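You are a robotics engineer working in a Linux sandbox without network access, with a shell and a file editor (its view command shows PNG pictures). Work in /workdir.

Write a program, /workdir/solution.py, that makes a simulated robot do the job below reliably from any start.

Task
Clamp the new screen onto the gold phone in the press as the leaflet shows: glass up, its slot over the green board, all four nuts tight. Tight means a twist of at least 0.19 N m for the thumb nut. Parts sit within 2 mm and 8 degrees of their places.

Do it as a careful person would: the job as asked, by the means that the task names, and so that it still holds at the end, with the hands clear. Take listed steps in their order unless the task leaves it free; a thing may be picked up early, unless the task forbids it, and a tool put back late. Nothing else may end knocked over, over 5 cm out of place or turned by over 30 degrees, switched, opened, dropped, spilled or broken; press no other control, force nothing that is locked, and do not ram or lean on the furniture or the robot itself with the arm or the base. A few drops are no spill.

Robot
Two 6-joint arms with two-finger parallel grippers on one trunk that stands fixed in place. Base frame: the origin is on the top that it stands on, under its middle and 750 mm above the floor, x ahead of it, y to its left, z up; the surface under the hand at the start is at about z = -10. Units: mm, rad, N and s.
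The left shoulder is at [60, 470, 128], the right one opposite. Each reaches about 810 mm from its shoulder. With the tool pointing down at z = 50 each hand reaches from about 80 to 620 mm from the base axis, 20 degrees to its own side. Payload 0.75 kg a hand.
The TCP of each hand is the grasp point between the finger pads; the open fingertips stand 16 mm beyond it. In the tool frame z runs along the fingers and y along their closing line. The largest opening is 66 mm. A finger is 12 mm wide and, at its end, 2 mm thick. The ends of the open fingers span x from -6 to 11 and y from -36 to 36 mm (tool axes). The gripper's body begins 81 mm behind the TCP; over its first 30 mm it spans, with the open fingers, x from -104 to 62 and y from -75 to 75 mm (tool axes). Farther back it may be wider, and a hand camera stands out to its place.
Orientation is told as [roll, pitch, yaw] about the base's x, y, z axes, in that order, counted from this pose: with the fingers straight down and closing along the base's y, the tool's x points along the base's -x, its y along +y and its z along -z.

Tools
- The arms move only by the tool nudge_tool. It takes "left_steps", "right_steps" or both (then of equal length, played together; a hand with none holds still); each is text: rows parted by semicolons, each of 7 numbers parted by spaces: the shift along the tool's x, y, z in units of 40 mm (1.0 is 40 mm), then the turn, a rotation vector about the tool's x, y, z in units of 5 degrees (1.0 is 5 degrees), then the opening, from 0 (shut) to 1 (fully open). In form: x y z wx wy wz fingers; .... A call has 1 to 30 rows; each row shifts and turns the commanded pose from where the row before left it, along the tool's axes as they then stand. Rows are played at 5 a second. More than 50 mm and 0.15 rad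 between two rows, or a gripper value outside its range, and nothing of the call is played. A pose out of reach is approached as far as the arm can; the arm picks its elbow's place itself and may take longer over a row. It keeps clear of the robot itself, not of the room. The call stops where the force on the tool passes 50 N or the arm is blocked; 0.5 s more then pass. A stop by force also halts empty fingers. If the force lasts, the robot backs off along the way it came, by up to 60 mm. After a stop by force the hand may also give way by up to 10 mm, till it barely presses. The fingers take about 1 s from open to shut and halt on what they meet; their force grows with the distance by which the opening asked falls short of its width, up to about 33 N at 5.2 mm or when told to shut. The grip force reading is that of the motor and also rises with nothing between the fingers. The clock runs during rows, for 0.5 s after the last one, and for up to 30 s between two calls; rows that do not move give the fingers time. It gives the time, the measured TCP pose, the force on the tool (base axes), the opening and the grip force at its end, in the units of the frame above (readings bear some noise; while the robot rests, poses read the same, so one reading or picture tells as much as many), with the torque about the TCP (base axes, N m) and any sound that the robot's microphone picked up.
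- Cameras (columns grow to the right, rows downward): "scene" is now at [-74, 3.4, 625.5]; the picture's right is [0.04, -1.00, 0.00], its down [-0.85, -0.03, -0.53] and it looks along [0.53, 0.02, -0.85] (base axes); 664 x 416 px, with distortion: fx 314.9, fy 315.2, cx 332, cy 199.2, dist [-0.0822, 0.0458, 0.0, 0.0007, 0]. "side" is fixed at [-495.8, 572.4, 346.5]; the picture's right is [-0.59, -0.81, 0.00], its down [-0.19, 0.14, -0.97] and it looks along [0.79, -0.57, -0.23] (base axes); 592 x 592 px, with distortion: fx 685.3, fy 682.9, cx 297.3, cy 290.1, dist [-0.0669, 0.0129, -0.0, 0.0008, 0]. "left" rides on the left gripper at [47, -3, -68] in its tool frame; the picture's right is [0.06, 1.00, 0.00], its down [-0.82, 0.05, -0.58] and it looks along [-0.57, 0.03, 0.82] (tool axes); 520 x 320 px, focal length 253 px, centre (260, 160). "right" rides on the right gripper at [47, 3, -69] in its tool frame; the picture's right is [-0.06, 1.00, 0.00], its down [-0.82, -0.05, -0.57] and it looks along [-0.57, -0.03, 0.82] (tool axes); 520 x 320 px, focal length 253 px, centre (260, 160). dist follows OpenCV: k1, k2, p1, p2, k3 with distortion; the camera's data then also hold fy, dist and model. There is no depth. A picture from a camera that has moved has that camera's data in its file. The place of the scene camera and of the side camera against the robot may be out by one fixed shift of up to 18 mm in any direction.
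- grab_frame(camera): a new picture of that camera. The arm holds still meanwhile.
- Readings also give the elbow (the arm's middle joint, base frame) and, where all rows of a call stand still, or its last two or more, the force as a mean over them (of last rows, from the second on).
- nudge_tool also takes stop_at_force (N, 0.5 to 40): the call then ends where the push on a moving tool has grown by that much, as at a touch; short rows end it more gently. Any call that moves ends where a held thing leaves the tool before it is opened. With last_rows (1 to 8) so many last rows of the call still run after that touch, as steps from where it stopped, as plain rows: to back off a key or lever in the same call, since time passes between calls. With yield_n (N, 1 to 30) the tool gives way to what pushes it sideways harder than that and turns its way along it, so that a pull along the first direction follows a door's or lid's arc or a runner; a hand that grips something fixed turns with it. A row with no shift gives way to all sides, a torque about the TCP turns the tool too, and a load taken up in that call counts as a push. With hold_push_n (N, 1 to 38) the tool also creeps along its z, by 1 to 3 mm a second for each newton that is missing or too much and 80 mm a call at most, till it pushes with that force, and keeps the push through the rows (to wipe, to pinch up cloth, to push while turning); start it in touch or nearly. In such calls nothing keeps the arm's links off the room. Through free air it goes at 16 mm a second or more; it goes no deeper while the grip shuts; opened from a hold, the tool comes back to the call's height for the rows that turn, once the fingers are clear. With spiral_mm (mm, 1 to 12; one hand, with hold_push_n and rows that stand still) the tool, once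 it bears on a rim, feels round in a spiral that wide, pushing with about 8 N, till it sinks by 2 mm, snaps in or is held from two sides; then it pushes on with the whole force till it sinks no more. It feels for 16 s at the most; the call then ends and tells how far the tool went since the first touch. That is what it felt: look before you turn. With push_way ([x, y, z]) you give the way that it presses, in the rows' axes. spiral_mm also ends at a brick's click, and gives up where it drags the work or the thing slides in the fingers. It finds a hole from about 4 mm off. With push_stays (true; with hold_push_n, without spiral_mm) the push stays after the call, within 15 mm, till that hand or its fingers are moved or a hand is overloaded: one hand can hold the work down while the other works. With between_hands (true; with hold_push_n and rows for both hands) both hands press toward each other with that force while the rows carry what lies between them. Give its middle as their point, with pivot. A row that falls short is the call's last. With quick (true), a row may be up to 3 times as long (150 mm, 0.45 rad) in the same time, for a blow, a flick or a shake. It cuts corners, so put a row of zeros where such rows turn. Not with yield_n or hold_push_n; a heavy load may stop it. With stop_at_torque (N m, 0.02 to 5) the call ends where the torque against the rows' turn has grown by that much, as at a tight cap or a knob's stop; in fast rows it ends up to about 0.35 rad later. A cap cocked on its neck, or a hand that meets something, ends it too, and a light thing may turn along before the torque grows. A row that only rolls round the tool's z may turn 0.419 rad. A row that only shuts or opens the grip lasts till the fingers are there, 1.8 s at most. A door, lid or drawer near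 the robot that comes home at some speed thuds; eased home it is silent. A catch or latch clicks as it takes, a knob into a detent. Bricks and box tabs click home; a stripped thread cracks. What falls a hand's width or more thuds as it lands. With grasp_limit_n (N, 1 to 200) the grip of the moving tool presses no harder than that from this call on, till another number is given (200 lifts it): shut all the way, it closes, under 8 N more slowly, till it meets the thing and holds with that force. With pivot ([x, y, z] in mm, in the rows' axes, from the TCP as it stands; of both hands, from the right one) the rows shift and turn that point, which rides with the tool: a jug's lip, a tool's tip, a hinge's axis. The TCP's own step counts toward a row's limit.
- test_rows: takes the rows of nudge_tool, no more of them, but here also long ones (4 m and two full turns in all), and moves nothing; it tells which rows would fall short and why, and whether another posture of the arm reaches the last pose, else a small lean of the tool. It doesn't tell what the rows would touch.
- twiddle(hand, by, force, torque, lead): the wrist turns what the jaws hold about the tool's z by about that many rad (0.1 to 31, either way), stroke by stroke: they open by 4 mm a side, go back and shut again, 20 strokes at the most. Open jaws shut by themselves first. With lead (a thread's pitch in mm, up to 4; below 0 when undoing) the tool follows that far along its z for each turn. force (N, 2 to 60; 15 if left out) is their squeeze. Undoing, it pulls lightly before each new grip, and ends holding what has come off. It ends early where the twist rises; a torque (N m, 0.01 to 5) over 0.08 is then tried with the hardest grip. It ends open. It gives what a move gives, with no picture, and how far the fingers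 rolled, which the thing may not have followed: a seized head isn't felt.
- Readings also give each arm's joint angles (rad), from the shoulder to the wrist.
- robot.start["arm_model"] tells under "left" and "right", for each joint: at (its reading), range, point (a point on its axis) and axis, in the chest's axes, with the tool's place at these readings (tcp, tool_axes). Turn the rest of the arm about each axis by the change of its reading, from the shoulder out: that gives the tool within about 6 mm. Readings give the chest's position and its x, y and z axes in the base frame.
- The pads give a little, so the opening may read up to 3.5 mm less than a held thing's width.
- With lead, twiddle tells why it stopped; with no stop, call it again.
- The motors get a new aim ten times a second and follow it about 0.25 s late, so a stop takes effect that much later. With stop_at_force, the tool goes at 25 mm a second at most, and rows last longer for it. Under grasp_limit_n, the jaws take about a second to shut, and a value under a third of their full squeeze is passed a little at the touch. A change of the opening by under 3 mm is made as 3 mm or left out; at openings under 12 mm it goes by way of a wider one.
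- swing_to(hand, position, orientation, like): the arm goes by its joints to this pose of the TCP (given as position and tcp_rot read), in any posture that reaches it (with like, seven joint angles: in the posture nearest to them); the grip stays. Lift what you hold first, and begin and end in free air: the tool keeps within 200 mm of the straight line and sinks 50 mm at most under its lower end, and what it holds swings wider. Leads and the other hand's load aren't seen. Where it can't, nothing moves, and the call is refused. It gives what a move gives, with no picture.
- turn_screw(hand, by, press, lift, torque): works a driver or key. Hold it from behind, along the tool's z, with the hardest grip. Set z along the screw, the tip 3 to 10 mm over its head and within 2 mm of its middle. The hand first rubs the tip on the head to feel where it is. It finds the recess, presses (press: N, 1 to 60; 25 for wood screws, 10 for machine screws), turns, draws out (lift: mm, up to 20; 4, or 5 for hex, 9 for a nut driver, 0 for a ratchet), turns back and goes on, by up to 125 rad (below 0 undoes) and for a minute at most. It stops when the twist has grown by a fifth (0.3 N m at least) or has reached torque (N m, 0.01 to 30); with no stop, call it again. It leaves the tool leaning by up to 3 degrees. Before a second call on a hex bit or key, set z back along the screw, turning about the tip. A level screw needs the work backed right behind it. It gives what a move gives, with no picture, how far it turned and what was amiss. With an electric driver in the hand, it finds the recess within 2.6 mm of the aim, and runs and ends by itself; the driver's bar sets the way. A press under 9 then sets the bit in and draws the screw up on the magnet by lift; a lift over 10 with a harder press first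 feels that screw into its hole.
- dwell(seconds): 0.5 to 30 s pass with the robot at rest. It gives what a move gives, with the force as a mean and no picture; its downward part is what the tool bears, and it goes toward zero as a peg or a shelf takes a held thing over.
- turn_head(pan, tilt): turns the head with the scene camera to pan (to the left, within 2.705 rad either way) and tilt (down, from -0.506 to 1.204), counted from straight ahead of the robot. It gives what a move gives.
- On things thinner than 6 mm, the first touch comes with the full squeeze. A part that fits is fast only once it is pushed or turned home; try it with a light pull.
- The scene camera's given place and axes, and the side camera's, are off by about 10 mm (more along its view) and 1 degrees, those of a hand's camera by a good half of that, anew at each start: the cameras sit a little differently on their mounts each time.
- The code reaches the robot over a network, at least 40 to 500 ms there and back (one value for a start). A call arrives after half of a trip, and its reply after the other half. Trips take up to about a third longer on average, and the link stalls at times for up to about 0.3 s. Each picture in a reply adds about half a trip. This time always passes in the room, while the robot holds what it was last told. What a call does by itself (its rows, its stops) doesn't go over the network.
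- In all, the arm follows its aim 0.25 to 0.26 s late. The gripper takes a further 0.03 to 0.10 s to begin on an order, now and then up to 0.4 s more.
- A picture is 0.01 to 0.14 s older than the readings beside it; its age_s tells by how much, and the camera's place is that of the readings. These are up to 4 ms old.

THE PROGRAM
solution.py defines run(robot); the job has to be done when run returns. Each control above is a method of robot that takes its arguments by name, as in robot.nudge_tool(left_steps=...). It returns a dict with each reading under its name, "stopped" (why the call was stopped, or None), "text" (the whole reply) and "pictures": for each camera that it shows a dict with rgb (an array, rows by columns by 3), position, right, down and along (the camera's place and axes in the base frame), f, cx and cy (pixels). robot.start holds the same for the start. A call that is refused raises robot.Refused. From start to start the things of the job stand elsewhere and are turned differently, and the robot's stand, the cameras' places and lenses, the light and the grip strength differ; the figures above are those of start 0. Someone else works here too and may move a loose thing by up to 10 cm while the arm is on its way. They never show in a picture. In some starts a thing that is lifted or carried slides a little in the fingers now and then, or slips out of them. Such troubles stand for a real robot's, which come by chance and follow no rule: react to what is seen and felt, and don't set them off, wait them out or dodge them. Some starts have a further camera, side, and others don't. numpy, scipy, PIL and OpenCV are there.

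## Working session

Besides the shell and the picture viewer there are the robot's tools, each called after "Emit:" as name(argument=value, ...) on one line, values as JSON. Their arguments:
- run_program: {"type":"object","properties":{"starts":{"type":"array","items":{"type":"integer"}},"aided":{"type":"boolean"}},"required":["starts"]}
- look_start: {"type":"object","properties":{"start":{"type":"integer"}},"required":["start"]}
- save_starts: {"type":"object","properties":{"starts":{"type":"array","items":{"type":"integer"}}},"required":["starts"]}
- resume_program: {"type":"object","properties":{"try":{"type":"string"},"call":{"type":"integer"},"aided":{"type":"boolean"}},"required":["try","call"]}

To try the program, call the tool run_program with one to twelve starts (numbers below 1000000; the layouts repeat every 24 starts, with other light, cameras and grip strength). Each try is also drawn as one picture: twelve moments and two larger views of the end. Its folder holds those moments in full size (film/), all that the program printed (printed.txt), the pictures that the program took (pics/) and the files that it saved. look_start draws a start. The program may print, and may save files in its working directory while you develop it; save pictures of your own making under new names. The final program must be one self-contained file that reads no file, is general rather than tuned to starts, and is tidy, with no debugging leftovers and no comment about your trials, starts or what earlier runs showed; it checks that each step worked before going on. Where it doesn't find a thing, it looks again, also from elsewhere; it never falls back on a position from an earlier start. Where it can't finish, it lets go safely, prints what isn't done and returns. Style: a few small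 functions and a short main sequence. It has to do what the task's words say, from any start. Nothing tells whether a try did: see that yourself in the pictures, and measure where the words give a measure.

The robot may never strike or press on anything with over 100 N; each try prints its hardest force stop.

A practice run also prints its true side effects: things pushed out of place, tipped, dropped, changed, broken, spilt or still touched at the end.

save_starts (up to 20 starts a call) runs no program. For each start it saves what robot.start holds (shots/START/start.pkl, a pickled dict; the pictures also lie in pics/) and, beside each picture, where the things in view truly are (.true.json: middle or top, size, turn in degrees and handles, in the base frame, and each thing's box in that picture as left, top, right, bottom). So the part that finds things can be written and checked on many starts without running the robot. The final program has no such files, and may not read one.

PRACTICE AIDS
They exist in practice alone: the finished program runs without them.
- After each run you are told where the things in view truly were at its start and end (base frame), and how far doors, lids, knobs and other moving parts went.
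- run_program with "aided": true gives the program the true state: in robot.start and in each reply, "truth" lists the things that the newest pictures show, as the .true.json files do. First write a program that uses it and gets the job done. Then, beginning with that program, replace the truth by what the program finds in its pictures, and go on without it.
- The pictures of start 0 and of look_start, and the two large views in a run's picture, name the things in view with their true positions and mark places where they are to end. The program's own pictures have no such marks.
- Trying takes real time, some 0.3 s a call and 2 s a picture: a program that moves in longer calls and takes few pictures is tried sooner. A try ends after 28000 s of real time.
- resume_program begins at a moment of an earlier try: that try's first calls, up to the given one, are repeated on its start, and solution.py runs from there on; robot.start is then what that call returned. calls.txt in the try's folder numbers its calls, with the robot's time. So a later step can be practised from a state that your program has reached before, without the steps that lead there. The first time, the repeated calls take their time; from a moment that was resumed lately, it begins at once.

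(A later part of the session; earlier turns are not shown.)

```bash
cd /workdir && cat src/d_world.py src/e_plan.py
```

```text
# ---------------------------------------------------------------- the bench

SEATS = {"peg": [level((x, y, DECK - 9)) for x, y in HOLES],
         **{part: [level((0, 0, DECK + height))] for part, height in STACK.items()},
         "bar": [level((x, 0, DECK + 28.6), pi / 2) for x in (31, -31)],
         "washer": [level((x, y, DECK + 38.8)) for x, y in STUDS],
         "nut": [level((x, y, DECK + 53)) for x, y in STUDS]}
COUNTS = {"phone": 1, "screen": 1, "pad": 1, "bar": 2, "tray": 1, "plate": 1, "nut": 4, "peg": 6, "washer": 4}
LEAST = {"peg": 0.7, "toppled peg": 0.25}
SWEEP = {"right": [(390, -430, 0), (190, -570, -0.6), (230, -450, 0), (390, -250, 0), (230, -250, 0),
                   (30, -200, -0.4), (60, -200, 1.5), (110, -50, 0), (250, -50, 0), (390, -50, 0)],
         "left": [(390, 310, 0), (230, 310, 0), (70, 300, -0.3), (60, 250, -1.5), (110, 130, 0),
                  (250, 130, 0), (390, 130, 0)]}


class Thing:
    """A thing's pose, and the doubt about it."""

    def __init__(self, kind, scale, frame):
        self.kind, self.scale, self.frame, self.quality, self.surveyed = kind, scale, frame, 1, False
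        self.part, self.shape, self.body = kind.split()[-1], scaled(kind, scale), body(kind) * scale
        self.forget()

    def forget(self):
        self.frame = level(self.frame[:3, 3], 0 if self.kind in ROUNDS else bearing(self.frame[:, 0]))
        height, slant = {"peg": (4, 0.003), "toppled peg": (2.5, 0.08)}.get(self.kind, (1.5, 0.003))
        self.doubt = spread(4, 4, height, 0.003, slant, 0.06)

    def refit(self, view, slop):
        """Moves the pose to where a view shows the thing, if it does; gives the share of edges met."""
        doubt = self.doubt + spread(0.3, 0.3, 0.3, 0.002, 0.002, 0.003)
        frame, share, doubt = view.fit(self.shape, self.frame, doubt, slop)
        if share < 0.55:
            return 0
        self.frame, self.doubt = frame, doubt
        return share

    def rate(self, view, slop):
        """Refits the thing, and tells how well the view bears it out."""
        return self.refit(view, slop) * contrast(view, self.shape, self.frame)

    def shown(self, view):
        return (view.read(view.free, view.pixels(self.points())) > 0.99).mean()

    def points(self):
        return apply(self.frame, self.body)

    def upright(self):
        """The pose of the part itself, which is the thing's own unless it has toppled."""
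        return self.frame if self.kind == self.part else self.frame @ sized(TOPPLED, self.scale)

    def solid(self, margin=0):
        low, high = (self.body.min(0) - margin) * (1, 1, 0), self.body.max(0) + margin
        return solid(self.frame, low, high, high[0] if self.kind in ROUNDS else 0)

    def overlaps(self, other):
        """Whether two sightings claim the same place; a peg may well be on top of a washer."""
        if {self.part, other.part} == {"peg", "washer"}:
            return False
        middle = np.array([(*self.frame[:2, 3], other.frame[2, 3])])
        return gaps(middle, [other.solid()])[0] < (10 if self.part == other.part == "peg" else 4)


def solid(frame, low, high, rounding=0.0):
    """An obstacle: a box between two corners in a frame, its upright edges rounded."""
    half = np.subtract(high, low) / 2 - (rounding, rounding, 0)
    return inv(frame @ pose(np.add(low, high) / 2)), half, rounding


def post(frame, x, y, radius, height):
    return solid(frame, (x - radius, y - radius, 0), (x + radius, y + radius, height), radius)


def gaps(points, solids):
    """How near a cloud of points comes to each of these obstacles."""
    frames, halves, roundings = (np.array(column) for column in zip(*solids))
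    x, y, z = np.moveaxis(abs(frames[:, :3, :3] @ points.T + frames[:, :3, 3:]) - halves[..., None], 1, 0)
    return np.maximum(np.hypot(np.maximum(x, 0), np.maximum(y, 0)) - roundings[:, None], z).min(1)


class Bench:
    """The robot, and what it knows of the press and of the loose things around it."""

    def __init__(self, robot):
        self.robot, self.arms = robot, [Arm(robot, "right"), Arm(robot, "left")]
        for arm in self.arms:
            park(arm, -5)
            measure_mount(arm)
        fit = calibrate(robot, self.arms)
        self.scale, self.table, self.press = fit.scale, fit.press[2, 3], Thing("press", fit.scale, fit.press)
        self.active = self.holder = self.load = None
        self.seen, self.fitted, self.cradle, self.doubted, self.tight = [], [], [], [], []
        self.setbacks = self.play = 0
        self.press.shape = self.assembly
        self.leaflet, self.corner = self.find_leaflet(), self.find_corner(self.arms[0])

    def find_leaflet(self):
        view = scene_view(self.robot)
        frame = view.fit(self.press.shape, self.press.frame,
                         spread(10, 10, 14, 0.015, 0.015, 0.015), 25, view.camera)[0]
        view.camera = self.press.frame @ inv(frame) @ view.camera
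        for guess in likely_poses(view, "leaflet", self.scale, self.floor, 12, 3):
            leaflet = Thing("leaflet", self.scale, guess)
            if leaflet.refit(view, 12):
                return leaflet
        raise Trouble("the leaflet is not in view")

    def find_corner(self, arm):
        """The table's far right corner, where two walls meet."""
        arm.move(level((300, -380, self.table + 230), -0.5))
        view, shape = arm.look(), scaled("corner", 1)
        x, y, yaws = block(range(560, 900, 12), range(-950, -450, 12), np.linspace(-0.3, 0.3, 25)).T
        guess = view.match(shape, np.array([0, 0, 2000]), np.c_[x, y, self.floor(x, y)], yaws, 12)[0][0]
        return view.fit(shape, guess, spread(10, 10, 0.1, 0.001, 0.001, 0.05), 15)[0]

    def assembly(self, eye):
        """The edges that an eye in the press's frame sees of it, and of the bars and washers on it."""
        rows = scaled("press", self.scale)(eye)
        for thing in (Thing(kind, self.scale, seat) for kind, seat in self.fitted):
            rows = rows[~hidden(rows[:, :3], thing.points(), eye)]
            if thing.kind in ("bar", "washer"):
                colour, count = (RED, 50) if thing.kind == "bar" else (YELLOW, 14)
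                rows = np.vstack([rows, edges(silhouette(thing.points(), eye), colour, count)])
        return rows

    def see_press(self, view):
        """Takes the press's pose from a view, if it shows it near where it was."""
        return self.press.refit(view, 5)

    def follow_press(self, view):
        """Takes the press's pose from a view after a hand has worked on it."""
        self.press.forget()
        self.press.refit(view, 12)

    def find_press(self):
        """Looks for the press from above, in case it has been moved; gives the view that shows it."""
        old = self.press.frame
        arm = min((arm for arm in self.arms if not (self.load and self.load.arm is arm)),
                  key=lambda arm: norm(arm.outward(old)))
        shifts = block(range(-130, 131, 5), range(-130, 131, 5), np.linspace(-0.8, 0.8, 27))
        places, yaws = old[:3, 3] + shifts * (1, 1, 0), bearing(old[:, 0]) + shifts[:, 2]
        self.use(arm)
        arm.opening = FULL_OPENING
        for swing in (0, 0.8, -0.8):
            arm.travel(arm.viewpoint(old[:3, 3], 200, 50, swing), self.table + CLEAR)
            view = arm.look()
            guesses = [old, *distinct(view.match(self.assembly, apply(inv(old), view.eye), places, yaws, 4), 4)]
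            self.press.forget()
            frames = [view.fit(self.assembly, guess, self.press.doubt, 5)[0] for guess in guesses]
            self.press.frame = max(frames, key=lambda frame: contrast(view, self.assembly, frame))
            if self.see_press(view) > 0.6:
                return view
        self.press.frame = old
        raise Trouble("the press was not found again")

    def seated(self, view, part, seat):
        """Whether a view shows a part on this seat of the press."""
        thing = Thing(part, self.scale, self.press.frame @ seat)
        thing.doubt[2, 2] = 0.1 if part == "peg" else 2
        return thing.refit(view, 5) and norm((thing.frame - self.press.frame @ seat)[:3, 3]) < 4

    def present(self, view, part, seat):
        """Whether a seat has its peg or nut. Of one that was put there, the colour of its top is proof enough."""
        top = ring(0, 0, 34, 3.5) if part == "peg" else ring(0, 0, 13, 9)
        top = apply(self.press.frame @ seat, self.scale * top)
        taller = self.studs() + [thing.points() for thing in self.placed() if thing.kind in ("bar", "washer", "nut")]
        shown = view.read(view.without(taller * (part == "peg")).free, view.pixels(top)) > 0.99
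        gold = view.read(view.log, view.pixels(top)) @ GOLD
        likely = shown.sum() < 8 or (np.median(gold[shown]) > 0.25) == (part == "peg")
        return self.seated(view, part, seat) or self.taken(part, seat) and likely and not self.missing("phone")

    def take_stock(self, part):
        """Looks at the press anew: where it is, which pegs or nuts it has, and what lies on and around it."""
        view = self.find_press()
        seats = [seat for kind, seat in self.fitted if kind == part] + self.vacant(part)
        found = [(part, seat) for seat in seats if self.present(view, part, seat)]
        self.fitted = sorted(found + [entry for entry in self.fitted if entry[0] != part],
                             key=lambda entry: entry[1][2, 3])
        self.update(view)

    def use(self, arm):
        """Clears the table's middle of the other arm."""
        if self.active not in (None, arm):
            park(self.active, self.table)
        self.active = arm

    def placed(self):
        return [Thing(kind, self.scale, self.press.frame @ seat) for kind, seat in self.fitted]

    def taken(self, part, seat):
        return any(kind == part and apart(seat, other) < 1 for kind, other in self.fitted)

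    def vacant(self, part):
        seats = (sized(seat, self.scale) for seat in SEATS[part])
        return [seat for seat in seats if not self.taken(part, seat)]

    def missing(self, part):
        return COUNTS[part] - sum(kind == part for kind, _ in self.fitted)

    def loose(self, wanted=None):
        """The best sightings that agree with each other and with the number of parts in the kit."""
        chosen = []
        for part in COUNTS:
            rivals = [thing for thing in self.seen if thing.part == part]
            room = len(chosen) + self.missing(part)
            for thing in sorted(rivals, key=lambda rival: -rival.quality):
                if len(chosen) < room and not any(map(thing.overlaps, chosen)):
                    chosen.append(thing)
        return [thing for thing in chosen if wanted in (None, thing.part)]

    def studs(self):
        """The studs' upper ends, which stand taller than the pegs."""
        return [apply(self.press.frame, self.scale * np.vstack([ring(x, y, z, 4) for z in (DECK + 27, STUD_TOP)]))
                for x, y in STUDS]

    def own_body(self):
        """The robot's mast and the feet of its arms."""
        table = level((0, 0, self.table))
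        found = [post(table, 0, 0, 64, 15), post(table, 0, 0, 50, 105), post(table, 0, 0, 32, 600)]
        for y in (-470, 470):
            found += [solid(np.eye(4), (-167, y - 110, -30), (167, y + 110, 0)),
                      post(np.eye(4), 60, y, 100, 18), post(np.eye(4), 60, y, 70, 160)]
        return found

    def fixtures(self):
        size = self.scale
        walls = [solid(self.corner, (-900, -300, 0), (0, 20, 700)), solid(self.corner, (-15, 0, 0), (300, 1500, 700))]
        leaflet = solid(self.leaflet.frame @ SLOPE, (0, -222 * size, -150), (330, 222 * size, 3))
        studs = [post(self.press.frame, x * size, y * size, 4.3, STUD_TOP * size) for x, y in STUDS]
        return [leaflet, self.press.solid(), *studs, *walls, *self.own_body(), *map(Thing.solid, self.cradle)]

    def room(self, points):
        return gaps(points, self.fixtures()).min()

    def solids(self, without=None):
        """All obstacles. A nut that only rests on its stud gets a wide berth."""
        placed = [thing.solid(6 * (thing.kind == "nut")) for thing in self.placed()
                  if thing.kind not in STACK or self.missing("peg")]
        return self.fixtures() + placed + [thing.solid() for thing in self.loose() if thing is not without]

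    def floor(self, x, y):
        """The height of the table, the screen's cradle, the press or its stack at these places."""
        heights = np.full(x.shape, self.table)
        for thing in [*self.cradle, self.press] + [thing for thing in self.placed() if thing.kind in STACK]:
            local = apply(inv(thing.frame), np.stack([x, y, heights], -1))
            heights[(abs(local) < thing.body.max(0))[..., :2].all(-1)] = thing.points()[:, 2].max()
        return heights

    def merit(self, view, thing):
        """How far to trust a sighting. Much looks like a toppled peg from aside, or on other ground than wood."""
        quality = thing.rate(view, 5 if thing.kind in SLABS else 2)
        if thing.kind == "toppled peg":
            warmth = view.log @ (1, 0, -1, 0)
            around = view.read(warmth, view.pixels(apply(thing.frame, oblong(50, 28, 0, 14))))
            on_wood = np.mean(around > np.percentile(warmth[view.free > 0], 75) - 0.3)
            quality -= 0.25 * (1 - on_wood) * (not thing.overlaps(self.press))
            quality -= 0.25 * apart(thing.frame, view.camera) / view.eye[2]
        return quality * (self.room(thing.points().mean(0)[None]) > 0)

    def sightings(self, view, kind):
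        lift = SLABS["cradle"][2] * (kind == "screen" and not self.cradle)
        taken = [thing for thing in self.placed() if thing.kind in kind]
        guesses = likely_poses(view, kind, self.scale, lambda x, y: self.floor(x, y) + lift,
                               *((5, 3) if kind in SLABS else (2, 8)))
        if kind == "toppled peg":
            guesses += [guess @ level((1, 0, 0), pi) for guess in guesses]
        for thing in (Thing(kind, self.scale, guess) for guess in guesses):
            quality = self.merit(view, thing)
            if quality > LEAST.get(kind, 0.35) and not any(map(thing.overlaps, taken)):
                thing.quality = quality - 0.1 * sum(old.kind == kind and thing.overlaps(old) for old in self.doubted)
                yield thing

    def update(self, view):
        """Takes in what a view shows of the loose things, and drops those that are gone."""
        self.leaflet.forget()
        self.leaflet.refit(view, 15)
        view = view.without([self.leaflet.points(), *self.studs()])
        for kind in [part for part in COUNTS if self.missing(part)] + ["toppled peg"] * bool(self.missing("peg")):
            fresh = list(self.sightings(view, kind))
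            for thing in [thing for thing in self.seen if thing.kind == kind]:
                again = max((new for new in fresh if apart(thing.frame, new.frame) < 12),
                            key=lambda new: new.quality, default=None)
                fresh = [new for new in fresh if apart(thing.frame, new.frame) >= 12]
                plain = thing.shown(view) > 0.9 and apart(thing.frame, view.camera) < 0.7 * view.eye[2]
                if again and again.quality > thing.quality - 0.1:
                    thing.frame, thing.doubt, thing.quality = again.frame, again.doubt, again.quality
                elif plain and not again and Thing(kind, self.scale, thing.frame).rate(view, 4) < 0.3:
                    self.seen.remove(thing)
            self.seen += fresh

    def doubt(self, thing):
        """Drops a sighting that led nowhere; others at its place count for less from now on."""
        self.seen = [other for other in self.seen if other is not thing]
        self.doubted.append(thing)

    def take(self, thing):
        """Notes that a thing has left its place; the screen leaves its cradle there."""
        self.seen = [other for other in self.seen if not other.overlaps(thing)]
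        if thing.kind == "screen" and not self.cradle:
            self.cradle = [Thing("cradle", self.scale, at_height(thing.frame, self.table))]

    def survey(self):
        """Looks over the whole table, from those stations that are clear of the walls."""
        self.seen = []
        for arm in self.arms:
            self.use(arm)
            arm.grip(FULL_OPENING)
            for x, y, yaw in SWEEP[arm.name]:
                station = arm.within_reach(level((x, y, self.table + 210), yaw) @ pose(turn=(0, 0.15, 0)))
                if self.room(apply(station, GRIPPER)) > 5:
                    arm.travel(station, self.table + CLEAR)
                    self.update(arm.look())
        for thing in self.loose():
            thing.surveyed = True

    def find(self, part):
        """The loose parts of a kind. A poor sighting counts only if the whole table offers no better one."""
        if not self.loose(part) or any(thing.quality < 0.7 and not thing.surveyed for thing in self.loose(part)):
            self.survey()
        if not self.loose(part):
            raise Trouble("no loose %s is in view" % part)
        return self.loose(part)


# ---------------------------------------------------------------- choosing how to move a part

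WIDTHS = {"peg": 11.6, "washer": 20, "nut": 26, **{kind: size[1] for kind, size in SLABS.items()}}
PITCHES = [0, -0.15, -0.3, 0.3, -0.45, 0.45, -0.6, 0.6, -0.72, 0.72]
OVER_PEGS, OVER_STUDS = 45, 82
Move = namedtuple("Move", "cost arm thing style pick goals")


def hand_cloud(opening):
    fingers = [finger_corners(opening, side, up) for side in (1, -1) for up in range(0, 66, 8)]
    middles = [(corners[:2] + corners[:1:-1]) / 2 for corners in fingers]
    return np.vstack([GRIPPER, *fingers, *middles])


def opening_for(thing):
    return min(WIDTHS[thing.part] * thing.scale + 12, FULL_OPENING)


def variants(part, frame):
    """The poses in which a part looks as it does in this one."""
    count = 24 if part in ROUNDS else 1 if part == "screen" else 2
    return [frame @ level((0, 0, 0), 2 * pi * index / count) for index in range(count)]


def grasps(bench, thing, pitch, shift):
    """The hand's poses at which it takes a thing with its fingers so pitched, and so far off the middle."""
    heights = {"peg": 17 * thing.scale, "toppled peg": 3 - 4 * abs(pitch), "screen": -1.5, "pad": 1,
               "plate": 2, "bar": 3.5, "washer": -1}
    height = max(heights.get(thing.kind, 0), bench.table - thing.frame[2, 3] - 0.5) + 6 * abs(np.sin(pitch))
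    middle = thing.frame @ pose((4 if thing.kind == "toppled peg" else shift, 0, height))
    tilt = pose(turn=(0, pitch, 0)) @ pose((2.5 + 3 * np.tan(pitch) * (thing.kind != "peg"), 0, 0))
    return [frame @ tilt for frame in variants("peg" if thing.kind in ROUNDS else "slab", middle)]


def ranked(bench, arm, hands, opening, solids, height):
    """Yields the cost and pose of those hand poses that are clear and in reach, the easiest first."""
    cloud, costed = hand_cloud(opening), []
    for hand in hands:
        over = raised(hand, max(bench.table + height - hand[2, 3], 10))
        span = max(norm(arm.outward(hand)), norm(arm.outward(over)))
        if span < SPAN:
            points = apply(hand, cloud)
            room = np.r_[gaps(points, solids), points[:len(GRIPPER), 2].min() - bench.table]
            roll = wrapped(bearing(np.cross(hand[:3, 1], (0, 0, 1))) - bearing(arm.outward(hand)))
            cost = 8 * np.exp(-room / 3).sum() + 0.25 * abs(roll) + max(0, span - 555) / 20
            cost += 3 * np.arccos(np.clip(hand[2, 2], -1, 1)) + 1.5 * (gaps(arm.sight_line(hand), solids).min() < 5)
            cost += 2 * np.random.random() * (bench.setbacks > 1)  # what keeps failing is tried another way
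            costed += [(cost, hand, over)] * int(room.min() > 0.5)
    for cost, hand, over in sorted(costed, key=lambda entry: entry[0]):
        near = gaps(apply(hand, cloud), bench.own_body()).min() < 50
        if arm.reaches(hand) and arm.reaches(over) and (not near or arm.allowed(over, raised(hand, -2))):
            yield cost, hand


def ways_to_put(bench, arm, thing, grip, goals):
    solids = bench.solids(without=thing)
    return ranked(bench, arm, [goal @ inv(grip) for goal in goals], opening_for(thing), solids, OVER_STUDS)


def best_move(bench, things, goals):
    """The easiest way to take one of these things to one of these poses with a single grasp."""
    best = Move(np.inf, *[None] * 5)
    for shift, pitch, arm, thing in product((0, 35, -35), PITCHES, bench.arms, things):
        if 3 * abs(pitch) + abs(shift) / 5 < best.cost and (thing.kind in SLABS or not shift):
            hands, solids = grasps(bench, thing, pitch, shift), bench.solids(without=thing)
            picks = ranked(bench, arm, hands, opening_for(thing), solids, OVER_PEGS)
            for cost, pick in islice(picks, 1 if thing.kind in ROUNDS else 2):
                cost += abs(shift) / 5 + 0.3 * (arm is not bench.active) + 4 * (1 - thing.quality)
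                grip = inv(pick) @ thing.upright()
                cost += 4 * max(0, -grip[0, 2]) * (thing.part == "peg")  # leaning to the camera, it hides its pin
                if cost < best.cost:
                    cost += next(ways_to_put(bench, arm, thing, grip, goals), [np.inf])[0]
                if cost < best.cost:
                    best = Move(cost, arm, thing, (pitch, shift), pick, goals)
    return best


def free_spots(bench, kind):
    """Yields a part at empty places of the table, those nearest to the press first."""
    solids = bench.solids()
    places = sorted(block(range(130, 480, 35), range(-350, 280, 35), bench.table),
                    key=lambda place: norm(place - bench.press.frame[:3, 3]))
    for place, yaw in product(places, [0] if kind in ROUNDS else np.arange(8) * pi / 4):
        spot = Thing(kind, bench.scale, level(place, yaw))
        if gaps(np.vstack([spot.points(), (spot.points() + place) / 2]), solids).min() > 28:
            yield spot


def next_move(bench, things, goals):
    """A move to the goal, or else to a place on the table from which the goal is easier to reach."""
    for group in ([thing for thing in things if thing.kind == "toppled peg"], things):
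        best = best_move(bench, group, goals)
        if best.cost < 12:
            return best
    alike = [thing for thing in things if thing.kind == things[0].kind]
    for spot in islice(free_spots(bench, alike[0].kind), 40):
        onward = best_move(bench, [spot], goals).cost
        if onward < 12:
            move = best_move(bench, alike, variants(spot.part, spot.upright()))
            if move.cost + onward + 2 < best.cost:
                return move
    if best.arm is None:
        bench.doubt(things[-1])
        raise Trouble("no grasp takes a %s to its place" % things[0].part)
    return best
```

```bash
cd /workdir && cat src/f_act.py src/g_nuts.py src/h_job.py
```

```text
# ---------------------------------------------------------------- handling parts

CARRY = 110
DRIFT = 0.6  # a hand that is pushed down strays away from its shoulder
SQUEEZE = {"screen": 12, "pad": 10, "phone": 20}


def above(bench, arm, frame):
    """The nearest pose over this one at which the hand and its load clear the low things."""
    cloud = GRIPPER if bench.load is None else np.vstack([GRIPPER, bench.load.points()])
    lowest = min(frame[2, 3], apply(frame, cloud)[:, 2].min())
    return arm.within_reach(raised(frame, max(0, bench.table + CARRY - lowest)))


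def carry(bench, arm, target):
    """Takes the hand to a place above a pose, over the low things and round the tall ones."""
    bench.use(arm)
    cloud = np.vstack([hand_cloud(arm.width)] + ([bench.load.points()] if bench.load else []))
    ends = [above(bench, arm, frame) for frame in (arm.hand, target)]
    round_about = [arm.within_reach(level((260, end[1, 3], end[2, 3]), bearing(end[:, 0]))) for end in ends]

    def room(way):
        path, solids = [arm.posture(way[0])], bench.fixtures()
        with suppress(Trouble):
            for frame in way[1:]:
                path += arm.route(path[-1], frame, 35)
            return min(gaps(apply(arm.forward(joints + arm.offsets)[0], cloud), solids).min() for joints in path)
        return -np.inf

    arm.move(*max([ends, [ends[0], *round_about, ends[1]]], key=lambda way: min(room(way), 12) - len(way)))


def aim(arm, point, place, tolerance):
    """Brings a point of the hand's frame over a place.

    The arm never comes to rest twice at quite the same spot, so each further miss counts for less.
    """
    count = 1
    for _ in range(5):
        miss = (place - apply(arm.hand, point))[:2]
        if norm(miss) < tolerance * count:
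            break
        if norm(miss) > 4:
            arm.move(pose((*miss, 0)) @ arm.hand)
        else:
            arm.trim(point, miss / count)
            count += 1


class Load:
    """A part in a hand."""

    def __init__(self, bench, arm, thing, grip):
        self.bench, self.arm, self.thing, self.part, self.grip = bench, arm, thing, thing.part, grip
        self.slide = spread(2, 0.3, {"pad": 0.1, "washer": 0.3}.get(self.part, 1), 0.005, 0.02, 0.005)
        self.doubt = self.slide / (4 if self.part == "peg" else 1)

    @property
    def frame(self):
        return self.arm.hand @ self.grip

    def points(self):
        return apply(self.grip, body(self.part) * self.thing.scale)

    def fit(self, view, doubt, slop, swivel=0.0):
        """Fits the part's outline near its last place; the rubber pad is narrower in the grip."""
        hand, kind = self.arm.hand, self.part
        guess = hand @ pose(turn=(0, swivel, 0)) @ self.grip
        return max((view.fit(scaled(kind, self.thing.scale * np.array([1, width, 1])), guess, doubt, slop, hand)
                    for width in ((0.97, 0.985, 0.955, 1) if kind == "pad" else (1,))), key=lambda fit: fit[1])

    def follow(self, view):
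        """Follows the part where it has slid or swivelled in the fingers."""
        fits = [self.fit(view, self.doubt, 2 * self.doubt[0, 0] ** 0.5)]
        if fits[0][1] < 0.85:
            fits += [self.fit(view, self.slide, 4), self.fit(view, 9 * self.slide, 12)]
        if fits[0][1] < 0.5 and self.part == "peg":
            fits += [self.fit(view, spread(2, 0.3, 2, 0.005, 0.15, 0.005), 3, swivel)
                     for swivel in (0.3, -0.3, 0.6, -0.6, 0.9, -0.9)]
        frame, share, doubt = max(fits, key=lambda fit: fit[1] + 0.15 * (fit is fits[0]))
        if share > (0.85 if self.part == "peg" and frame is not fits[0][0] else 0.6):
            self.grip, self.doubt = inv(self.arm.hand) @ frame, doubt + self.slide / 25

    def look(self):
        """Checks on the part, unless a stud hides it; gives the view past it."""
        view = self.arm.look()
        if not holds(self.arm, self.thing):
            raise Trouble("the %s is not in the hand" % self.part)
        if self.bench.room(self.arm.sight_line(self.arm.hand)) > 4:
            self.follow(view)
        return view.without([apply(self.arm.hand, self.points())])


def holds(arm, thing):
    return abs(arm.width + 1.5 - WIDTHS[thing.part] * thing.scale) < 4


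def pick(bench, move):
    """Takes a thing up, if it still lies as the move has it; tells whether it did."""
    arm, thing, axis = move.arm, move.thing, move.thing.upright()[:3, 2]

    def target():
        return min(grasps(bench, thing, *move.style), key=lambda hand: norm((hand - move.pick)[:3, :3]))

    arm.opening = FULL_OPENING
    behind = above(bench, arm, move.pick @ pose((-35 * (thing.part in SLABS), 0, 0)))
    carry(bench, arm, behind if bench.room(apply(behind, hand_cloud(FULL_OPENING))) > 12 else move.pick)
    bench.update(arm.look())
    shift, turn = norm(twist(inv(move.pick) @ target()).reshape(2, 3), axis=1)
    if thing not in bench.loose() or shift > 10 or turn > 0.3 or axis @ thing.upright()[:3, 2] < 0:
        return False
    arm.grip(opening_for(thing))
    top = thing.points()[:, 2].max() + 6
    arm.move(above(bench, arm, target()), at_height(target(), max(bench.table + OVER_PEGS, top + 25)))
    arm.move(at_height(target(), top))
    if thing.rate(arm.look(), 4) < 0.3:
        bench.doubt(thing)
        raise Trouble("the %s is not under the hand" % thing.part)
    aim(arm, PADS, apply(target(), PADS), 0.7 if thing.part in STACK else 1.5)
    arm.push(at_height(arm.hand, target()[2, 3] - 1))
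    if not lower(arm, target()[2, 3] + 2) or not thing.refit(arm.look(), 3):
        raise Trouble("the fingers do not get round the %s" % thing.part)
    aim(arm, PADS, apply(target(), PADS), 1.5)
    grip = inv(target()) @ thing.upright()
    grip[[0, 2], 3] = (inv(arm.hand) @ thing.upright())[[0, 2], 3]
    arm.grip(0, grasp_limit_n=SQUEEZE.get(thing.part, 200))
    if arm.width > WIDTHS[thing.part] * thing.scale + 1:  # fingertips that bear on the table can stall
        arm.ease()
        arm.grip(0)
    bench.take(thing)
    bench.load = Load(bench, arm, thing, grip)
    arm.move(raised(arm.hand, 25))
    bench.load.look()
    return True


def lower(arm, height):
    """Lowers the hand to a height with a gentle push; tells whether it got there."""
    start = arm.hand
    for beyond in (2.5, 4.5, 6.5):
        if arm.hand[2, 3] > height:
            arm.push(at_height(start, height - beyond))
        if arm.support > 8 or arm.stopped:
            break
    return arm.hand[2, 3] <= height


def release(bench):
    """Lets a part settle in a slack grip before the fingers open."""
    load, bench.load = bench.load, None
    load.arm.grip(0, grasp_limit_n=3)
    load.arm.grip(opening_for(load.thing))
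    load.arm.move(raised(load.arm.hand, max(bench.table + OVER_STUDS + 4 - load.arm.hand[2, 3], 35)))
    load.arm.grip(FULL_OPENING)


def confirm(bench, part, seat):
    """Makes sure that a part lies on its seat, with further looks from above if need be."""
    arm, place = bench.active, apply(bench.press.frame, seat[:3, 3])
    bench.fitted.append((part, seat))
    for swing in (None, 0, 0.9, -0.9):
        if swing is not None:
            arm.travel(arm.viewpoint(place, 125, 40, swing), bench.table + CARRY + 5)
        view = arm.look()
        bench.see_press(view)
        if bench.seated(view, part, seat):
            return
    bench.fitted.pop()
    raise Trouble("the %s does not lie on its seat" % part)


def approach(bench, target, height):
    """Brings the load to this height over its seat; tells whether the press was seen on the way."""
    load, arm = bench.load, bench.load.arm
    carry(bench, arm, target())
    bench.press.forget()
    seen = bench.see_press(load.look())
    if seen or load.part != "peg":
        arm.move(raised(target(), max(height + 14, bench.table + OVER_STUDS - 5 - target()[2, 3])))
        arm.move(raised(target(), height))
        seen = bench.see_press(load.look()) or seen
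    return seen


def fit_in(bench, seats):
    """Puts the part in the hand onto one of these seats, which are given in the press's frame."""
    load, arm, part = bench.load, bench.load.arm, bench.load.part
    planned = next(ways_to_put(bench, arm, load.thing, load.grip, bench.press.frame @ seats), None)
    if planned is None:
        raise Trouble("the %s lies too far off in the hand" % part)
    seat = min(seats, key=lambda seat: norm(bench.press.frame @ seat @ inv(load.grip) - planned[1]))

    def target():
        return bench.press.frame @ seat @ inv(load.grip)

    depth = (DECK if part == "peg" else DECK + 27 if part in STACK else STUD_TOP) * bench.scale - seat[2, 3]
    if not approach(bench, target, depth + 4):
        bench.find_press()
        if not approach(bench, target, depth + 4) and part == "peg":
            raise Trouble("the press is not where it was")
    for search in (0, 0, 1.2, -1.2, 2.2, -2.2):
        short = apply(level((0, 0, 0), bearing(arm.outward(target()))), (-DRIFT, 0, 0))
        place = (bench.press.frame @ seat)[:3, 3] + short + search * arm.hand[:3, 0]
        aim(arm, load.grip[:3, 3], place, 0.35 if part == "peg" else 0.5)
        last = -0.7 if part in ROUNDS else 2 + max(0, load.grip[2, 3])  # fingertips under a slab land on the stack
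        for height in np.linspace(depth - 1.2, last, int(depth // 15) + 2):
            if not lower(arm, target()[2, 3] + height):
                break
        if part == "peg":
            load.look()
        off = inv(bench.press.frame @ seat) @ load.frame
        if off[2, 2] < 0.97:
            raise Trouble("the %s has turned in the fingers" % part)
        if off[2, 3] < max(3.5, depth - 9) and norm(off[:2, 3]) < 4:
            release(bench)
            return confirm(bench, part, seat)
        arm.move(raised(arm.hand, 12))
        arm.move(raised(target(), depth + 4))
        bench.see_press(load.look())
    raise Trouble("the %s does not go in" % part)


def set_down(bench, goals):
    """Puts the part in the hand on the table at one of these poses, if it can."""
    load, arm = bench.load, bench.load.arm
    for _, target in ways_to_put(bench, arm, load.thing, load.grip, goals):
        carry(bench, arm, target)
        arm.move(raised(target, 15))
        lower(arm, target[2, 3])
        release(bench)
        bench.update(arm.look())
        return True
    return False


# ---------------------------------------------------------------- turning the nuts

ROLL = 2.69
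AXIS = np.array([-0.7, 0, 0])
THREAD = 0.2  # a nut's way down for each rad
SNUG_HEIGHT, TIGHT_HEIGHT = DECK + 47, DECK + 44.5
TIGHT = {1: 0.5, 2: 0.44, 4: 0.37, 14: 0.26}  # the mean of so many rough readings, in N m, that shows a nut to be tight
HOLDS = np.vstack([block((-78, 78), (-46, -24, 24, 46), DECK + 10), block(0, (-50, 50), DECK + 10)])


def sweep(frame):
    """The space that a hand needs to turn a nut with this pose."""
    tiers = [(50, 0, 50), (88, 50, 85), (128, 85, 165), (80, 165, 300)]
    return [solid(frame, (-reach, -reach, low), (reach, reach, high), reach) for reach, low, high in tiers]


def hold_down(bench, arm, seats):
    """Keeps the light press from turning, by a push on its deck well away from the next nuts, if there is room."""
    nuts, lever = bench.press.frame @ seats, 90 * bench.scale
    if (bench.holder is arm and apart(arm.hand, nuts[0]) > lever
            and gaps(apply(arm.hand, hand_cloud(0)), sweep(nuts[0])).min() > -8):
        return True
    let_up(bench)
    choices = product(apply(bench.press.frame, HOLDS * bench.scale), (0.4, 0.65, 0.85, 1),
                      ring(0, 0, 0, 1, 12), np.arange(8) * pi / 4)
    hands = [pose(place, tilt * axis) @ level((0, 0, 0), yaw) for place, tilt, axis, yaw in choices]
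    far = [hand for hand in hands if apart(hand, nuts[0]) > lever]
    solids = bench.solids() + [thing.solid() for thing in bench.placed() if thing.kind in STACK]
    hand = next((hand for group, count, worst in ((far, 2, 7), (far, 1, 10), (hands, 1, np.inf))
                 for cost, hand in ranked(bench, arm, group, 0, sum(map(sweep, nuts[:count]), solids), CARRY)
                 if cost < worst and arm.allowed(above(bench, arm, hand), hand)), None)
    if hand is None:
        return False
    arm.opening = 0
    carry(bench, arm, hand)
    arm.move(raised(hand, 25))
    bench.holder, bench.active = arm, None
    arm.push(raised(hand, -10))
    arm.bear(20, push_stays=True)
    if arm.support < 7 or abs(arm.hand[2, 3] - bench.table - DECK) > 7:
        raise Trouble("the hand does not bear on the press")
    return True


def let_up(bench):
    arm, bench.holder = bench.holder, None
    if arm:
        bench.use(arm)
        arm.bear(2)
        arm.move(raised(arm.hand, 70))


class Spanner:
    """An open hand that is lowered round the nut on a seat, with the wrist's axis along its stud."""

    def __init__(self, bench, arm, seat):
        self.arm, self.seat, self.play, self.height = arm, seat, 0, bench.table + TIGHT_HEIGHT * bench.scale
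        self.nut = nut = Thing("nut", bench.scale, bench.press.frame @ seat)
        target = level(nut.frame[:3, 3], bearing(arm.outward(nut.frame)))
        blocked = [roll for roll in np.linspace(-ROLL, ROLL, 55)
                   if gaps(apply(target @ level((0, 0, 0), roll), GRIPPER), bench.own_body()).min() < 18]
        self.first = min([ROLL] + [roll for roll in blocked if roll > 0.5])
        self.last = max([-ROLL] + [roll for roll in blocked if roll < -0.5])
        arm.opening = opening_for(nut)
        carry(bench, arm, target)
        arm.move(raised(target, 22))
        view = arm.look()
        bench.follow_press(view)
        nut.frame = bench.press.frame @ seat
        self.see_nut(view)
        aim(arm, AXIS, nut.frame[:3, 3], 1.5)
        self.settle(AXIS)

    def see_nut(self, view):
        self.nut.forget()
        if not self.nut.refit(view, 6):
            raise Trouble("a nut is not where it was")

    def settle(self, point):
        """Brings this point of the hand's frame back to the nut, if the hand has sunk, strayed or tilted."""
        arm = self.arm
        target = level((*self.nut.frame[:2, 3], self.height), bearing(arm.hand[:, 0])) @ pose(-point)
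        if apart(arm.hand, target) > 3.5 or abs(arm.hand[2, 3] - self.height) > 2.5 or norm(arm.hand[:2, 2]) > 0.03:
            arm.move(target)
            arm.ease()

    def regrip(self, point, force):
        """Takes the nut at this point of the hand's frame, the wrist wound back; gives the wrist's friction."""
        arm = self.arm
        arm.grip(opening_for(self.nut) + 2)
        arm.turn(arm.roll - self.first)
        backward = arm.torque
        arm.turn(0.1)
        friction = (arm.torque - backward) / 2
        self.see_nut(arm.look())
        self.settle(point)
        aim(arm, point, self.nut.frame[:3, 3], 0.8)
        arm.grip(0, grasp_limit_n=force)
        return friction

    def angle_to(self, height):
        return (self.seat[2, 3] / self.nut.scale - height) / THREAD

    def follow(self, angle):
        """Lowers the seat along with a nut that has been turned by this angle."""
        if self.arm.stopped or not holds(self.arm, self.nut):
            raise Trouble("the fingers lost a nut")
        self.seat[2, 3] -= angle * THREAD * self.nut.scale

    def run_down(self):
        """Spins the nut down to its washer with a light grip."""
        while self.angle_to(SNUG_HEIGHT) > 0.1:
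            friction, left = self.regrip(AXIS, 8), self.angle_to(SNUG_HEIGHT)
            angle = min(self.first - self.last - 0.1, left)
            self.arm.turn(angle)
            self.follow(angle if self.arm.torque - friction < 0.15 else left)

    def tighten(self, height):
        """Turns the nut in short steps till it is tight or down at this height; tells whether it is tight."""
        arm, twists = self.arm, [0] * max(TIGHT)
        if self.angle_to(TIGHT_HEIGHT) < -25:
            raise Trouble("a nut does not get tight")
        while self.angle_to(height) > 0.5:
            friction, step = self.regrip(PADS, 200), 0.2
            held = apply(arm.hand, PADS)
            while self.angle_to(height) > 0 and arm.roll > self.last + 0.3 and norm(apply(arm.hand, PADS) - held) < 3:
                arm.swivel(PADS, step)
                self.follow(step)
                twists.append(arm.torque - friction)
                self.play += step * (twists[-1] < 0.2)
                if any(np.mean(twists[-count:]) > enough for count, enough in TIGHT.items()):
                    return True
                step = np.clip(0.5 - 1.5 * twists[-1], 0.14, 0.43)
        return False


def turn_next_nut(bench):
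    """Turns one of the highest nuts with one hand while the other holds the press.

    The nuts go down in turn, each a little ahead of the rest, since a slanting plate squeezes the
    screen out. One nut's pull can slacken another, so all are tried again till none has any play.
    """
    def arms(seat):
        return sorted(bench.arms, key=lambda arm: norm(arm.outward(bench.press.frame @ seat)))

    seats = [seat for part, seat in bench.fitted if part == "nut" and all(seat is not done for done in bench.tight)]
    *_, second, top = sorted([seat[2, 3] / bench.scale for seat in seats] * (1 + (len(seats) == 1)))
    seat, *later = sorted(seats, key=lambda seat: (seat[2, 3] / bench.scale < top - 0.25,
                                                   arms(seat)[0] is not bench.active,
                                                   apart(bench.press.frame @ seat, bench.active.hand)))
    for arm, other in (arms(seat), arms(seat)[::-1]):
        if hold_down(bench, other, [seat] + [each for each in later if arms(each)[0] is arm]):
            break
    else:
        raise Trouble("there is no room to hold the press")
    spanner = Spanner(bench, arm, seat)
    if top > SNUG_HEIGHT + 0.3:
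        spanner.run_down()
    elif spanner.tighten(second - 0.5):
        bench.tight.append(seat)
    bench.play += spanner.play
    if len(bench.tight) == COUNTS["nut"] and bench.play > 0.5:
        bench.tight, bench.play = [seat], 0
    arm.grip(opening_for(spanner.nut))
    arm.move(above(bench, arm, level(arm.hand[:3, 3], bearing((bench.press.frame - arm.hand)[:, 3]))))
    bench.follow_press(arm.look())


# ---------------------------------------------------------------- the job

def free_seats(bench, part):
    """The poses on the press that are open to a part; the screen's slot goes over the phone's board."""
    if part == "screen":
        return np.array([raised(dict(bench.fitted)["phone"], 8 * bench.scale)])
    return np.array([variant for seat in bench.vacant(part) for variant in variants(part, seat)])


def install(bench):
    """Takes the next part to the press, by way of a free place on the table if no single grasp will do."""
    if not bench.missing("peg") and bench.missing("bar") == COUNTS["bar"]:
        bench.take_stock("peg")  # the pegs sit loosely, and any touch may have thrown one out
    part = next(filter(bench.missing, SEATS))
    seats = free_seats(bench, part)
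    for _ in range(5):
        goals = bench.press.frame @ seats
        move = next_move(bench, bench.find(part), goals)
        if not pick(bench, move):
            continue
        if move.goals is goals:
            return fit_in(bench, seats)
        if not set_down(bench, move.goals):
            break
    raise Trouble("the %s cannot be brought to the press" % part)


def let_go(bench):
    """Lays down what a hand holds, and takes both hands clear of the work."""
    if bench.load and bench.load.arm.width > 3:
        kind = "toppled peg" if bench.load.part == "peg" and bench.load.grip[2, 2] < 0.8 else bench.load.part
        any(set_down(bench, variants(spot.part, spot.upright())) for spot in free_spots(bench, kind))
    bench.load = None
    if bench.active:
        bench.active.grip(bench.active.width + 12)
        bench.active.move(above(bench, bench.active, bench.active.hand))
    let_up(bench)


def advance(bench):
    """Does the next step; after a mishap it looks over the press anew and tries again."""
    for bench.setbacks in range(8):
        try:
            if bench.setbacks:
                let_go(bench)
                bench.take_stock("peg" if bench.missing("bar") == COUNTS["bar"] else "nut")
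            return install(bench) if any(map(bench.missing, SEATS)) else turn_next_nut(bench)
        except (Trouble, bench.robot.Refused) as trouble:
            print("Setback: %s." % trouble)
    raise Trouble("a step failed again and again")


def clamp(bench):
    for _ in range(90):
        advance(bench)
        if len(bench.tight) == COUNTS["nut"]:
            let_go(bench)
            return bench.take_stock("peg")
    raise Trouble("the work keeps coming undone")


def report(bench):
    left = ["a %s is not in its place" % part for part in filter(bench.missing, SEATS)]
    left += ["the nuts are not all tight"] * (len(bench.tight) < COUNTS["nut"])
    print("Not done: %s." % "; ".join(left) if left else "The screen is clamped and all four nuts are tight.")


def run(robot):
    try:
        bench = Bench(robot)
    except (Trouble, robot.Refused) as trouble:
        return print("Nothing is done, since %s." % trouble)
    try:
        clamp(bench)
    except (Trouble, robot.Refused) as trouble:
        print("Stopping, since %s." % trouble)
    with suppress(Trouble, robot.Refused):
        let_go(bench)
        bench.use(None)
    report(bench)
```

```bash
cd /workdir && cat x_dev.py && cat dev mk tt && cat vl.py && cat ed.py && ls runs | tail -30
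```

```text
import pickle, time, os, sys, traceback
np.set_printoptions(suppress=True,precision=1,linewidth=170)
CFG=dict(stop=99,resume=None,verbose=1,surveyonly=0)
#CFG
TR=open('trace.txt','w'); _print=print; CALLS=[]
def print(*a,quiet=False):
    _print(*a,file=TR,flush=True)
    if not quiet: _print(*([G['robot'].n] if str(a[0]).startswith('Setback') else []),*[str(x).replace('Setback: ','') for x in a])
LOG=[]; T0=time.time(); G={}
class Proxy:
    def __init__(s,r,start=None): s.r=r; s.n=0; s.start=start or r.start; s.Refused=r.Refused
    def __getattr__(s,k):
        def f(**a):
            s.n+=1; o=getattr(s.r,k)(**a); G.update(clock=o['clock'],reply=o) if o.get('clock') else 0; CALLS.append((s.n,k,a,{x:y for x,y in o.items() if x not in('pictures','truth')}))
            if o.get('stopped'): print('   !! stopped',s.n,o['stopped'][10:90])
            for l in o['text'].split('\n'):
                if l.startswith('heard') or 'out of reach' in l and k!='test_rows': print('   !! note',s.n,l[-75:],quiet='heard' not in l and 'body' not in l)
            if o.get('truth'): G['truth']=o['truth']
            return o
        return f
def err(a,b): return np.r_[(a-b)[:3,3],twist(a@inv(b))[3:]*57.3]
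def wrap(owner,name,after=None,before=None):
    old=owner[name] if isinstance(owner,dict) else getattr(owner,name)
    def new(*a,**k):
        if before: before(*a,**k)
        o=old(*a,**k)
        if after: after(o,*a,**k)
        return o
    owner.__setitem__(name,new) if isinstance(owner,dict) else setattr(owner,name,new)
def V(*a):
    print('     ',G['robot'].n,*a,quiet=True)
def _look(v,arm,*a):
    G['views']=G.get('views',0)+1
    v.rec=dict(n=G['robot'].n,arm=arm.name,pic=dict(G['pic'],rgb=cv2.imencode('.jpg',np.uint8(G['pic']['rgb']),[1,97])[1]),hand=arm.hand,mount=arm.mount,width=arm.width,by=sys._getframe(2).f_code.co_name,fits=[]); LOG.append(v.rec)
wrap(Arm,'snap',lambda o,arm:G.update(pic=o)); wrap(Arm,'look',_look)
def _push(o,arm,*t,**k):
    G.setdefault('moves',[]).append(dict(n=G['robot'].n,arm=arm.name,j0=G['j0'],l0=G['l0'],goal=arm.posture(t[-1]),j=arm.joints,lead=o,err=err(arm.hand,t[-1]),by=sys._getframe(2).f_code.co_name))
    V(sys._getframe(2).f_code.co_name,'z%.1f'%(t[-1][2,3]-G['bench'].table) if 'bench' in G else '',err(arm.hand,t[-1]),'F',np.array(G['reply'][arm.name+'_wrist_force']))
wrap(Arm,'push',_push,lambda arm,*t,**k:G.update(j0=arm.joints,l0=arm.lead))
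wrap(Arm,'trim',lambda o,arm,p,s:V('trim',s,'moved',(apply(arm.hand,p)-G['m0'])[:2]),lambda arm,p,s:G.update(m0=apply(arm.hand,p)))
wrap(Arm,'grip',lambda o,arm,*a,**k:V('grip',arm.width,G['reply'][arm.name+'_grasp_force']))
def _refit(o,t,view,*a):
    by=sys._getframe(2).f_code.co_name
    if sys._getframe(3).f_code.co_name not in('merit','update') and t.kind!='leaflet':
        if t.kind!='press': G['last']=t
        V('refit',t.kind,'%.2f'%o,err(t.frame,G['f0']),'z%.1f'%(t.frame[2,3]-G['bench'].table)); view.rec['fits'].append((t.kind,t.frame,o))
wrap(Thing,'refit',_refit,lambda t,*a:G.update(f0=t.frame))
def _lfit(o,l,view,*a): G.setdefault('lf',[]).append(o[1])
def _llook(o,l):
    G['lf']=G.get('lf') or [9]
    V('load',' '.join('%.2f'%x for x in G['lf']),l.grip[:3,3],'pitch %.1f'%np.degrees(np.arctan2(l.grip[0,2],l.grip[2,2]))); o.rec['fits'].append((l.thing.part,l.frame,max(G['lf'])))
    if l.__dict__.setdefault('g0',l.grip) is not l.grip and norm((l.g0-l.grip)[:3,3])>2 or max(G['lf'])<=.6: print('   slid?',G['robot'].n,l.part,(l.grip-l.g0)[:3,3],'%.2f'%max(G['lf']),quiet=True)
    l.g0=l.grip; G['lf']=[]
wrap(Load,'fit',_lfit); wrap(Load,'look',_llook)
wrap(globals(),'next_move',lambda m,b,t,g:print('  ',G['robot'].n,m.thing.kind,m.thing.frame[:2,3].round(),'q%.2f'%m.thing.quality,m.arm.name,m.style,'cost %.1f'%m.cost,'' if m.goals is g else 'RELAY %s'%m.goals[0][:2,3],quiet=m.goals is g))
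def _tr(s,*a):
    f=sys._getframe(1).f_code.co_name
    if f not in('solve','sight_press'): print('   TROUBLE',G['robot'].n,f,quiet=True)
Trouble.__init__=_tr
def dump(b):
    return dict(n=b.robot.n,start={k:v for k,v in b.robot.start.items() if k!='pictures'},arms=[{k:v for k,v in vars(a).items() if k not in('robot','reply')} for a in b.arms],active=b.active and b.arms.index(b.active),holder=b.holder and b.arms.index(b.holder),
        press=b.press.frame,seen=[(t.kind,t.frame,t.quality) for t in b.seen],rest={k:v for k,v in vars(b).items() if k not in('robot','arms','active','press','seen','load','holder','leaflet','doubted','cradle','fitted','tight')}|dict(fitted=[(k,s.copy()) for k,s in b.fitted]),leaflet=b.leaflet.frame,cradle=[c.frame for c in b.cradle])
def restore(S,robot):
    b=Bench.__new__(Bench); b.tight=[]; b.setbacks=b.play=0; b.doubted=[]; b.load=b.holder=None; vars(b).update(S['rest']); b.fitted=list(b.fitted); b.robot=robot; b.arms=[]
    for d in S['arms']:
        a=Arm.__new__(Arm); vars(a).update(d); a.robot=robot; b.arms.append(a)
    b.active=None if S['active'] is None else b.arms[S['active']]; b.press=Thing('press',b.scale,S['press']); b.press.shape=b.assembly; b.cradle=[Thing('cradle',b.scale,F) for F in S.get('cradle',[])]; b.seen=[]; b.leaflet=Thing('leaflet',b.scale,S['leaflet'])
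    if S.get('holder') is not None: b.holder=b.arms[S['holder']]
    for k,F,q in S['seen']:
        t=Thing(k,b.scale,F); t.quality=q; t.surveyed=True; b.seen.append(t)
    return b
STATES=[]
class Halt(Exception): pass
def _inst(b):
    G['bench']=b; part=next(filter(b.missing,SEATS),'nuts')
    STATES.append(dump(b))
    if len(b.fitted)>=CFG['stop']: raise Halt
    print('step',len(b.fitted),part,'call',b.robot.n,'t %.0f'%(time.time()-T0),quiet=True)
wrap(globals(),'install',None,_inst); wrap(globals(),'turn_next_nut',None,_inst)
def _conf(o,b,part,seat):
    e=inv(b.press.frame@level(seat[:3,3]))@G['last'].frame; G.setdefault('conf',[]).extend(['%s%.1f'%(part[:2],norm(e[:2,3]))]*int(norm(e[:2,3])>1.2)); V('CONFIRM',part,e[:3,3])
wrap(globals(),'confirm',_conf)
wrap(Arm,'turn',lambda o,arm,*a,**k:V('turn','%.2f'%a[0],'roll %.2f'%arm.joints[5],'T',arm.torque,'w',arm.width,'z%.1f'%(arm.hand[2,3]-G['bench'].table),arm.hand[:2,3]))
wrap(Arm,'swivel',lambda o,arm,p,a:V('swivel','%.2f'%a,'roll %.2f'%arm.joints[5],'T',arm.torque,'w',arm.width,'z%.1f'%(arm.hand[2,3]-G['bench'].table),apply(arm.hand,p)[:2]))
wrap(Spanner,'tighten',lambda o,s,*a:(V('TIGHT',o,s.seat[:2,3],'%.1f'%-s.angle_to(SNUG_HEIGHT),'yaw %.1f'%np.degrees(bearing(G['bench'].press.frame[:,0]))),o and G.setdefault('conf',[]).append('T%.0f:%.0f'%(-s.angle_to(SNUG_HEIGHT),100*s.arm.torque-10))))
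wrap(globals(),'hold_down',lambda o,b,arm,n:V('HOLD',arm.name,arm.hand[:3,3],arm.hand[:3,2],arm.support,'t %.0f'%(time.time()-T0),G.get('clock')))
wrap(Bench,'survey',lambda o,b:print('survey',b.robot.n,'s %.3f'%b.scale,b.press.frame[:3,3],b.corner[:2,3].round(),'%.1f'%np.degrees(bearing(b.corner[:,0])),' '.join('%s%.2f'%(t.kind[:3],t.quality) for t in b.loose() if t.quality<.8),len(b.loose()),quiet=True),lambda b:G.update(bench=b))
wrap(Bench,'take_stock',lambda o,b,p:len(b.fitted)!=G['nf'] and print('  STOCK',b.robot.n,G['nf'],'->',len(b.fitted)),lambda b,p:G.update(nf=len(b.fitted)))
_run=run
def run(robot):
    G['robot']=robot=Proxy(robot)
    try:
        if CFG['resume']:
            S=[s for s in pickle.load(open(CFG['resume'][0],'rb'))['states'] if s['n']==CFG['resume'][1]][0]
            robot.n=S['n']; robot.start=S['start']; G['bench']=b=restore(S,robot)
            exec(CFG.get('fix',''))
            globals()['Bench']=lambda r:b
        _run(robot)
    except Halt: pass
    except Exception: print(traceback.format_exc()[-330:]); print(traceback.format_exc(),quiet=True)
    print('end: fitted',len(G['bench'].fitted) if 'bench' in G else None,'call',robot.n,'t %.0f cpu %.0f'%(time.time()-T0,time.process_time()),' '.join(G.get('conf',[])))
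    pickle.dump(dict(log=LOG,calls=CALLS,states=STATES,moves=G.get('moves'),scale=G['bench'].scale if 'bench' in G else 1),open('log.pkl','wb'))
#!/bin/bash
# ./dev "stop=3,verbose=2" [extra.py]: solution.py with the development harness
cd /workdir; sed "s|^#CFG|CFG.update($1)|" x_dev.py > /tmp/x_dev.py; ./mk /tmp/x_dev.py $2
#!/bin/bash
# ./mk [extra files]: solution.py = src/*.py + extra
cd /workdir; cat src/*.py "$@" > solution.py; python -c "import ast;ast.parse(open('solution.py').read())" && wc -l solution.py
#!/bin/bash
# ./tt RUN a b : trace lines of calls a..b
awk -v a=$2 -v b=$3 '{n=$1+0; if ($1=="!!") n=$3+0; if ($1=="TROUBLE"||$1=="slid?") n=$2+0; if (n>0) c=n; if (c>=a && c<=b) print}' /workdir/runs/$1/trace.txt | sed 's/  */ /g' | cut -c1-140 | awk '{if ($2=="refit" && $1==l && ++k>2) next; if ($1!=l) k=0; l=$1; print}'
# python vl.py RUN_START n0 n1 [cols] [k]: views of a log with their fits
from t_load import *
import sys
def load(name): return pickle.load(open(f'runs/{name}/log.pkl','rb'))
def recview(l):
    l=dict(l,pic=dict(l['pic'],rgb=cv2.imdecode(l['pic']['rgb'],1))); return mkview(l)
def show(l,scale,k=1):
    v=recview(l); o=draw(v,[(scaled(kind,scale),F,(0,255,0) if q else (0,0,255)) for kind,F,q in l['fits']],k)
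    o=cv2.rotate(o,cv2.ROTATE_180); cv2.putText(o,'%d %s %s'%(l['n'],l['by'],' '.join('%s%.2f'%(f[0][:3],f[2] or 0) for f in l['fits'])),(3,14),0,.5,(0,255,255),1); return o
if __name__=='__main__':
    D=load(sys.argv[1]); a=sys.argv[2:]
    sel=[int(x) for x in a[0].split(',')] if ',' in a[0] or '-' not in a[0] else range(int(a[0].split('-')[0]),int(a[0].split('-')[1])+1)
    k=float(a[2]) if len(a)>2 else 1
    mont([show(l,D['scale'],k) for l in D['log'] if l['n'] in sel],'v/a.png',int(a[1]) if len(a)>1 else 3,rot=False)
def sub(p,a,b):
    p=__import__('glob').glob('/workdir/src/'+p+'*')[0] if len(p)==1 else p
    s=open(p).read(); assert s.count(a)==1,(p,a,s.count(a)); open(p,'w').write(s.replace(a,b))
def between(p,a,b,new):
    p=__import__('glob').glob('/workdir/src/'+p+'*')[0] if len(p)==1 else p
    s=open(p).read(); i=s.index(a); j=s.index(b,i+1) if b else len(s); open(p,'w').write(s[:i]+new+s[j:])
042_start25
042_start28
042_start29
042_start30
042_start31
042_start32
042_start33
042_start34
042_start35
042_start36
042_start42
042_start46
043_start34
044_start32
045_start32
046_start32
047_start32
048_start37
049_start26
049_start27
049_start39
049_start40
049_start41
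049_start43
049_start45
049_start47
049_start61
049_start68
049_start72
049_start86
```

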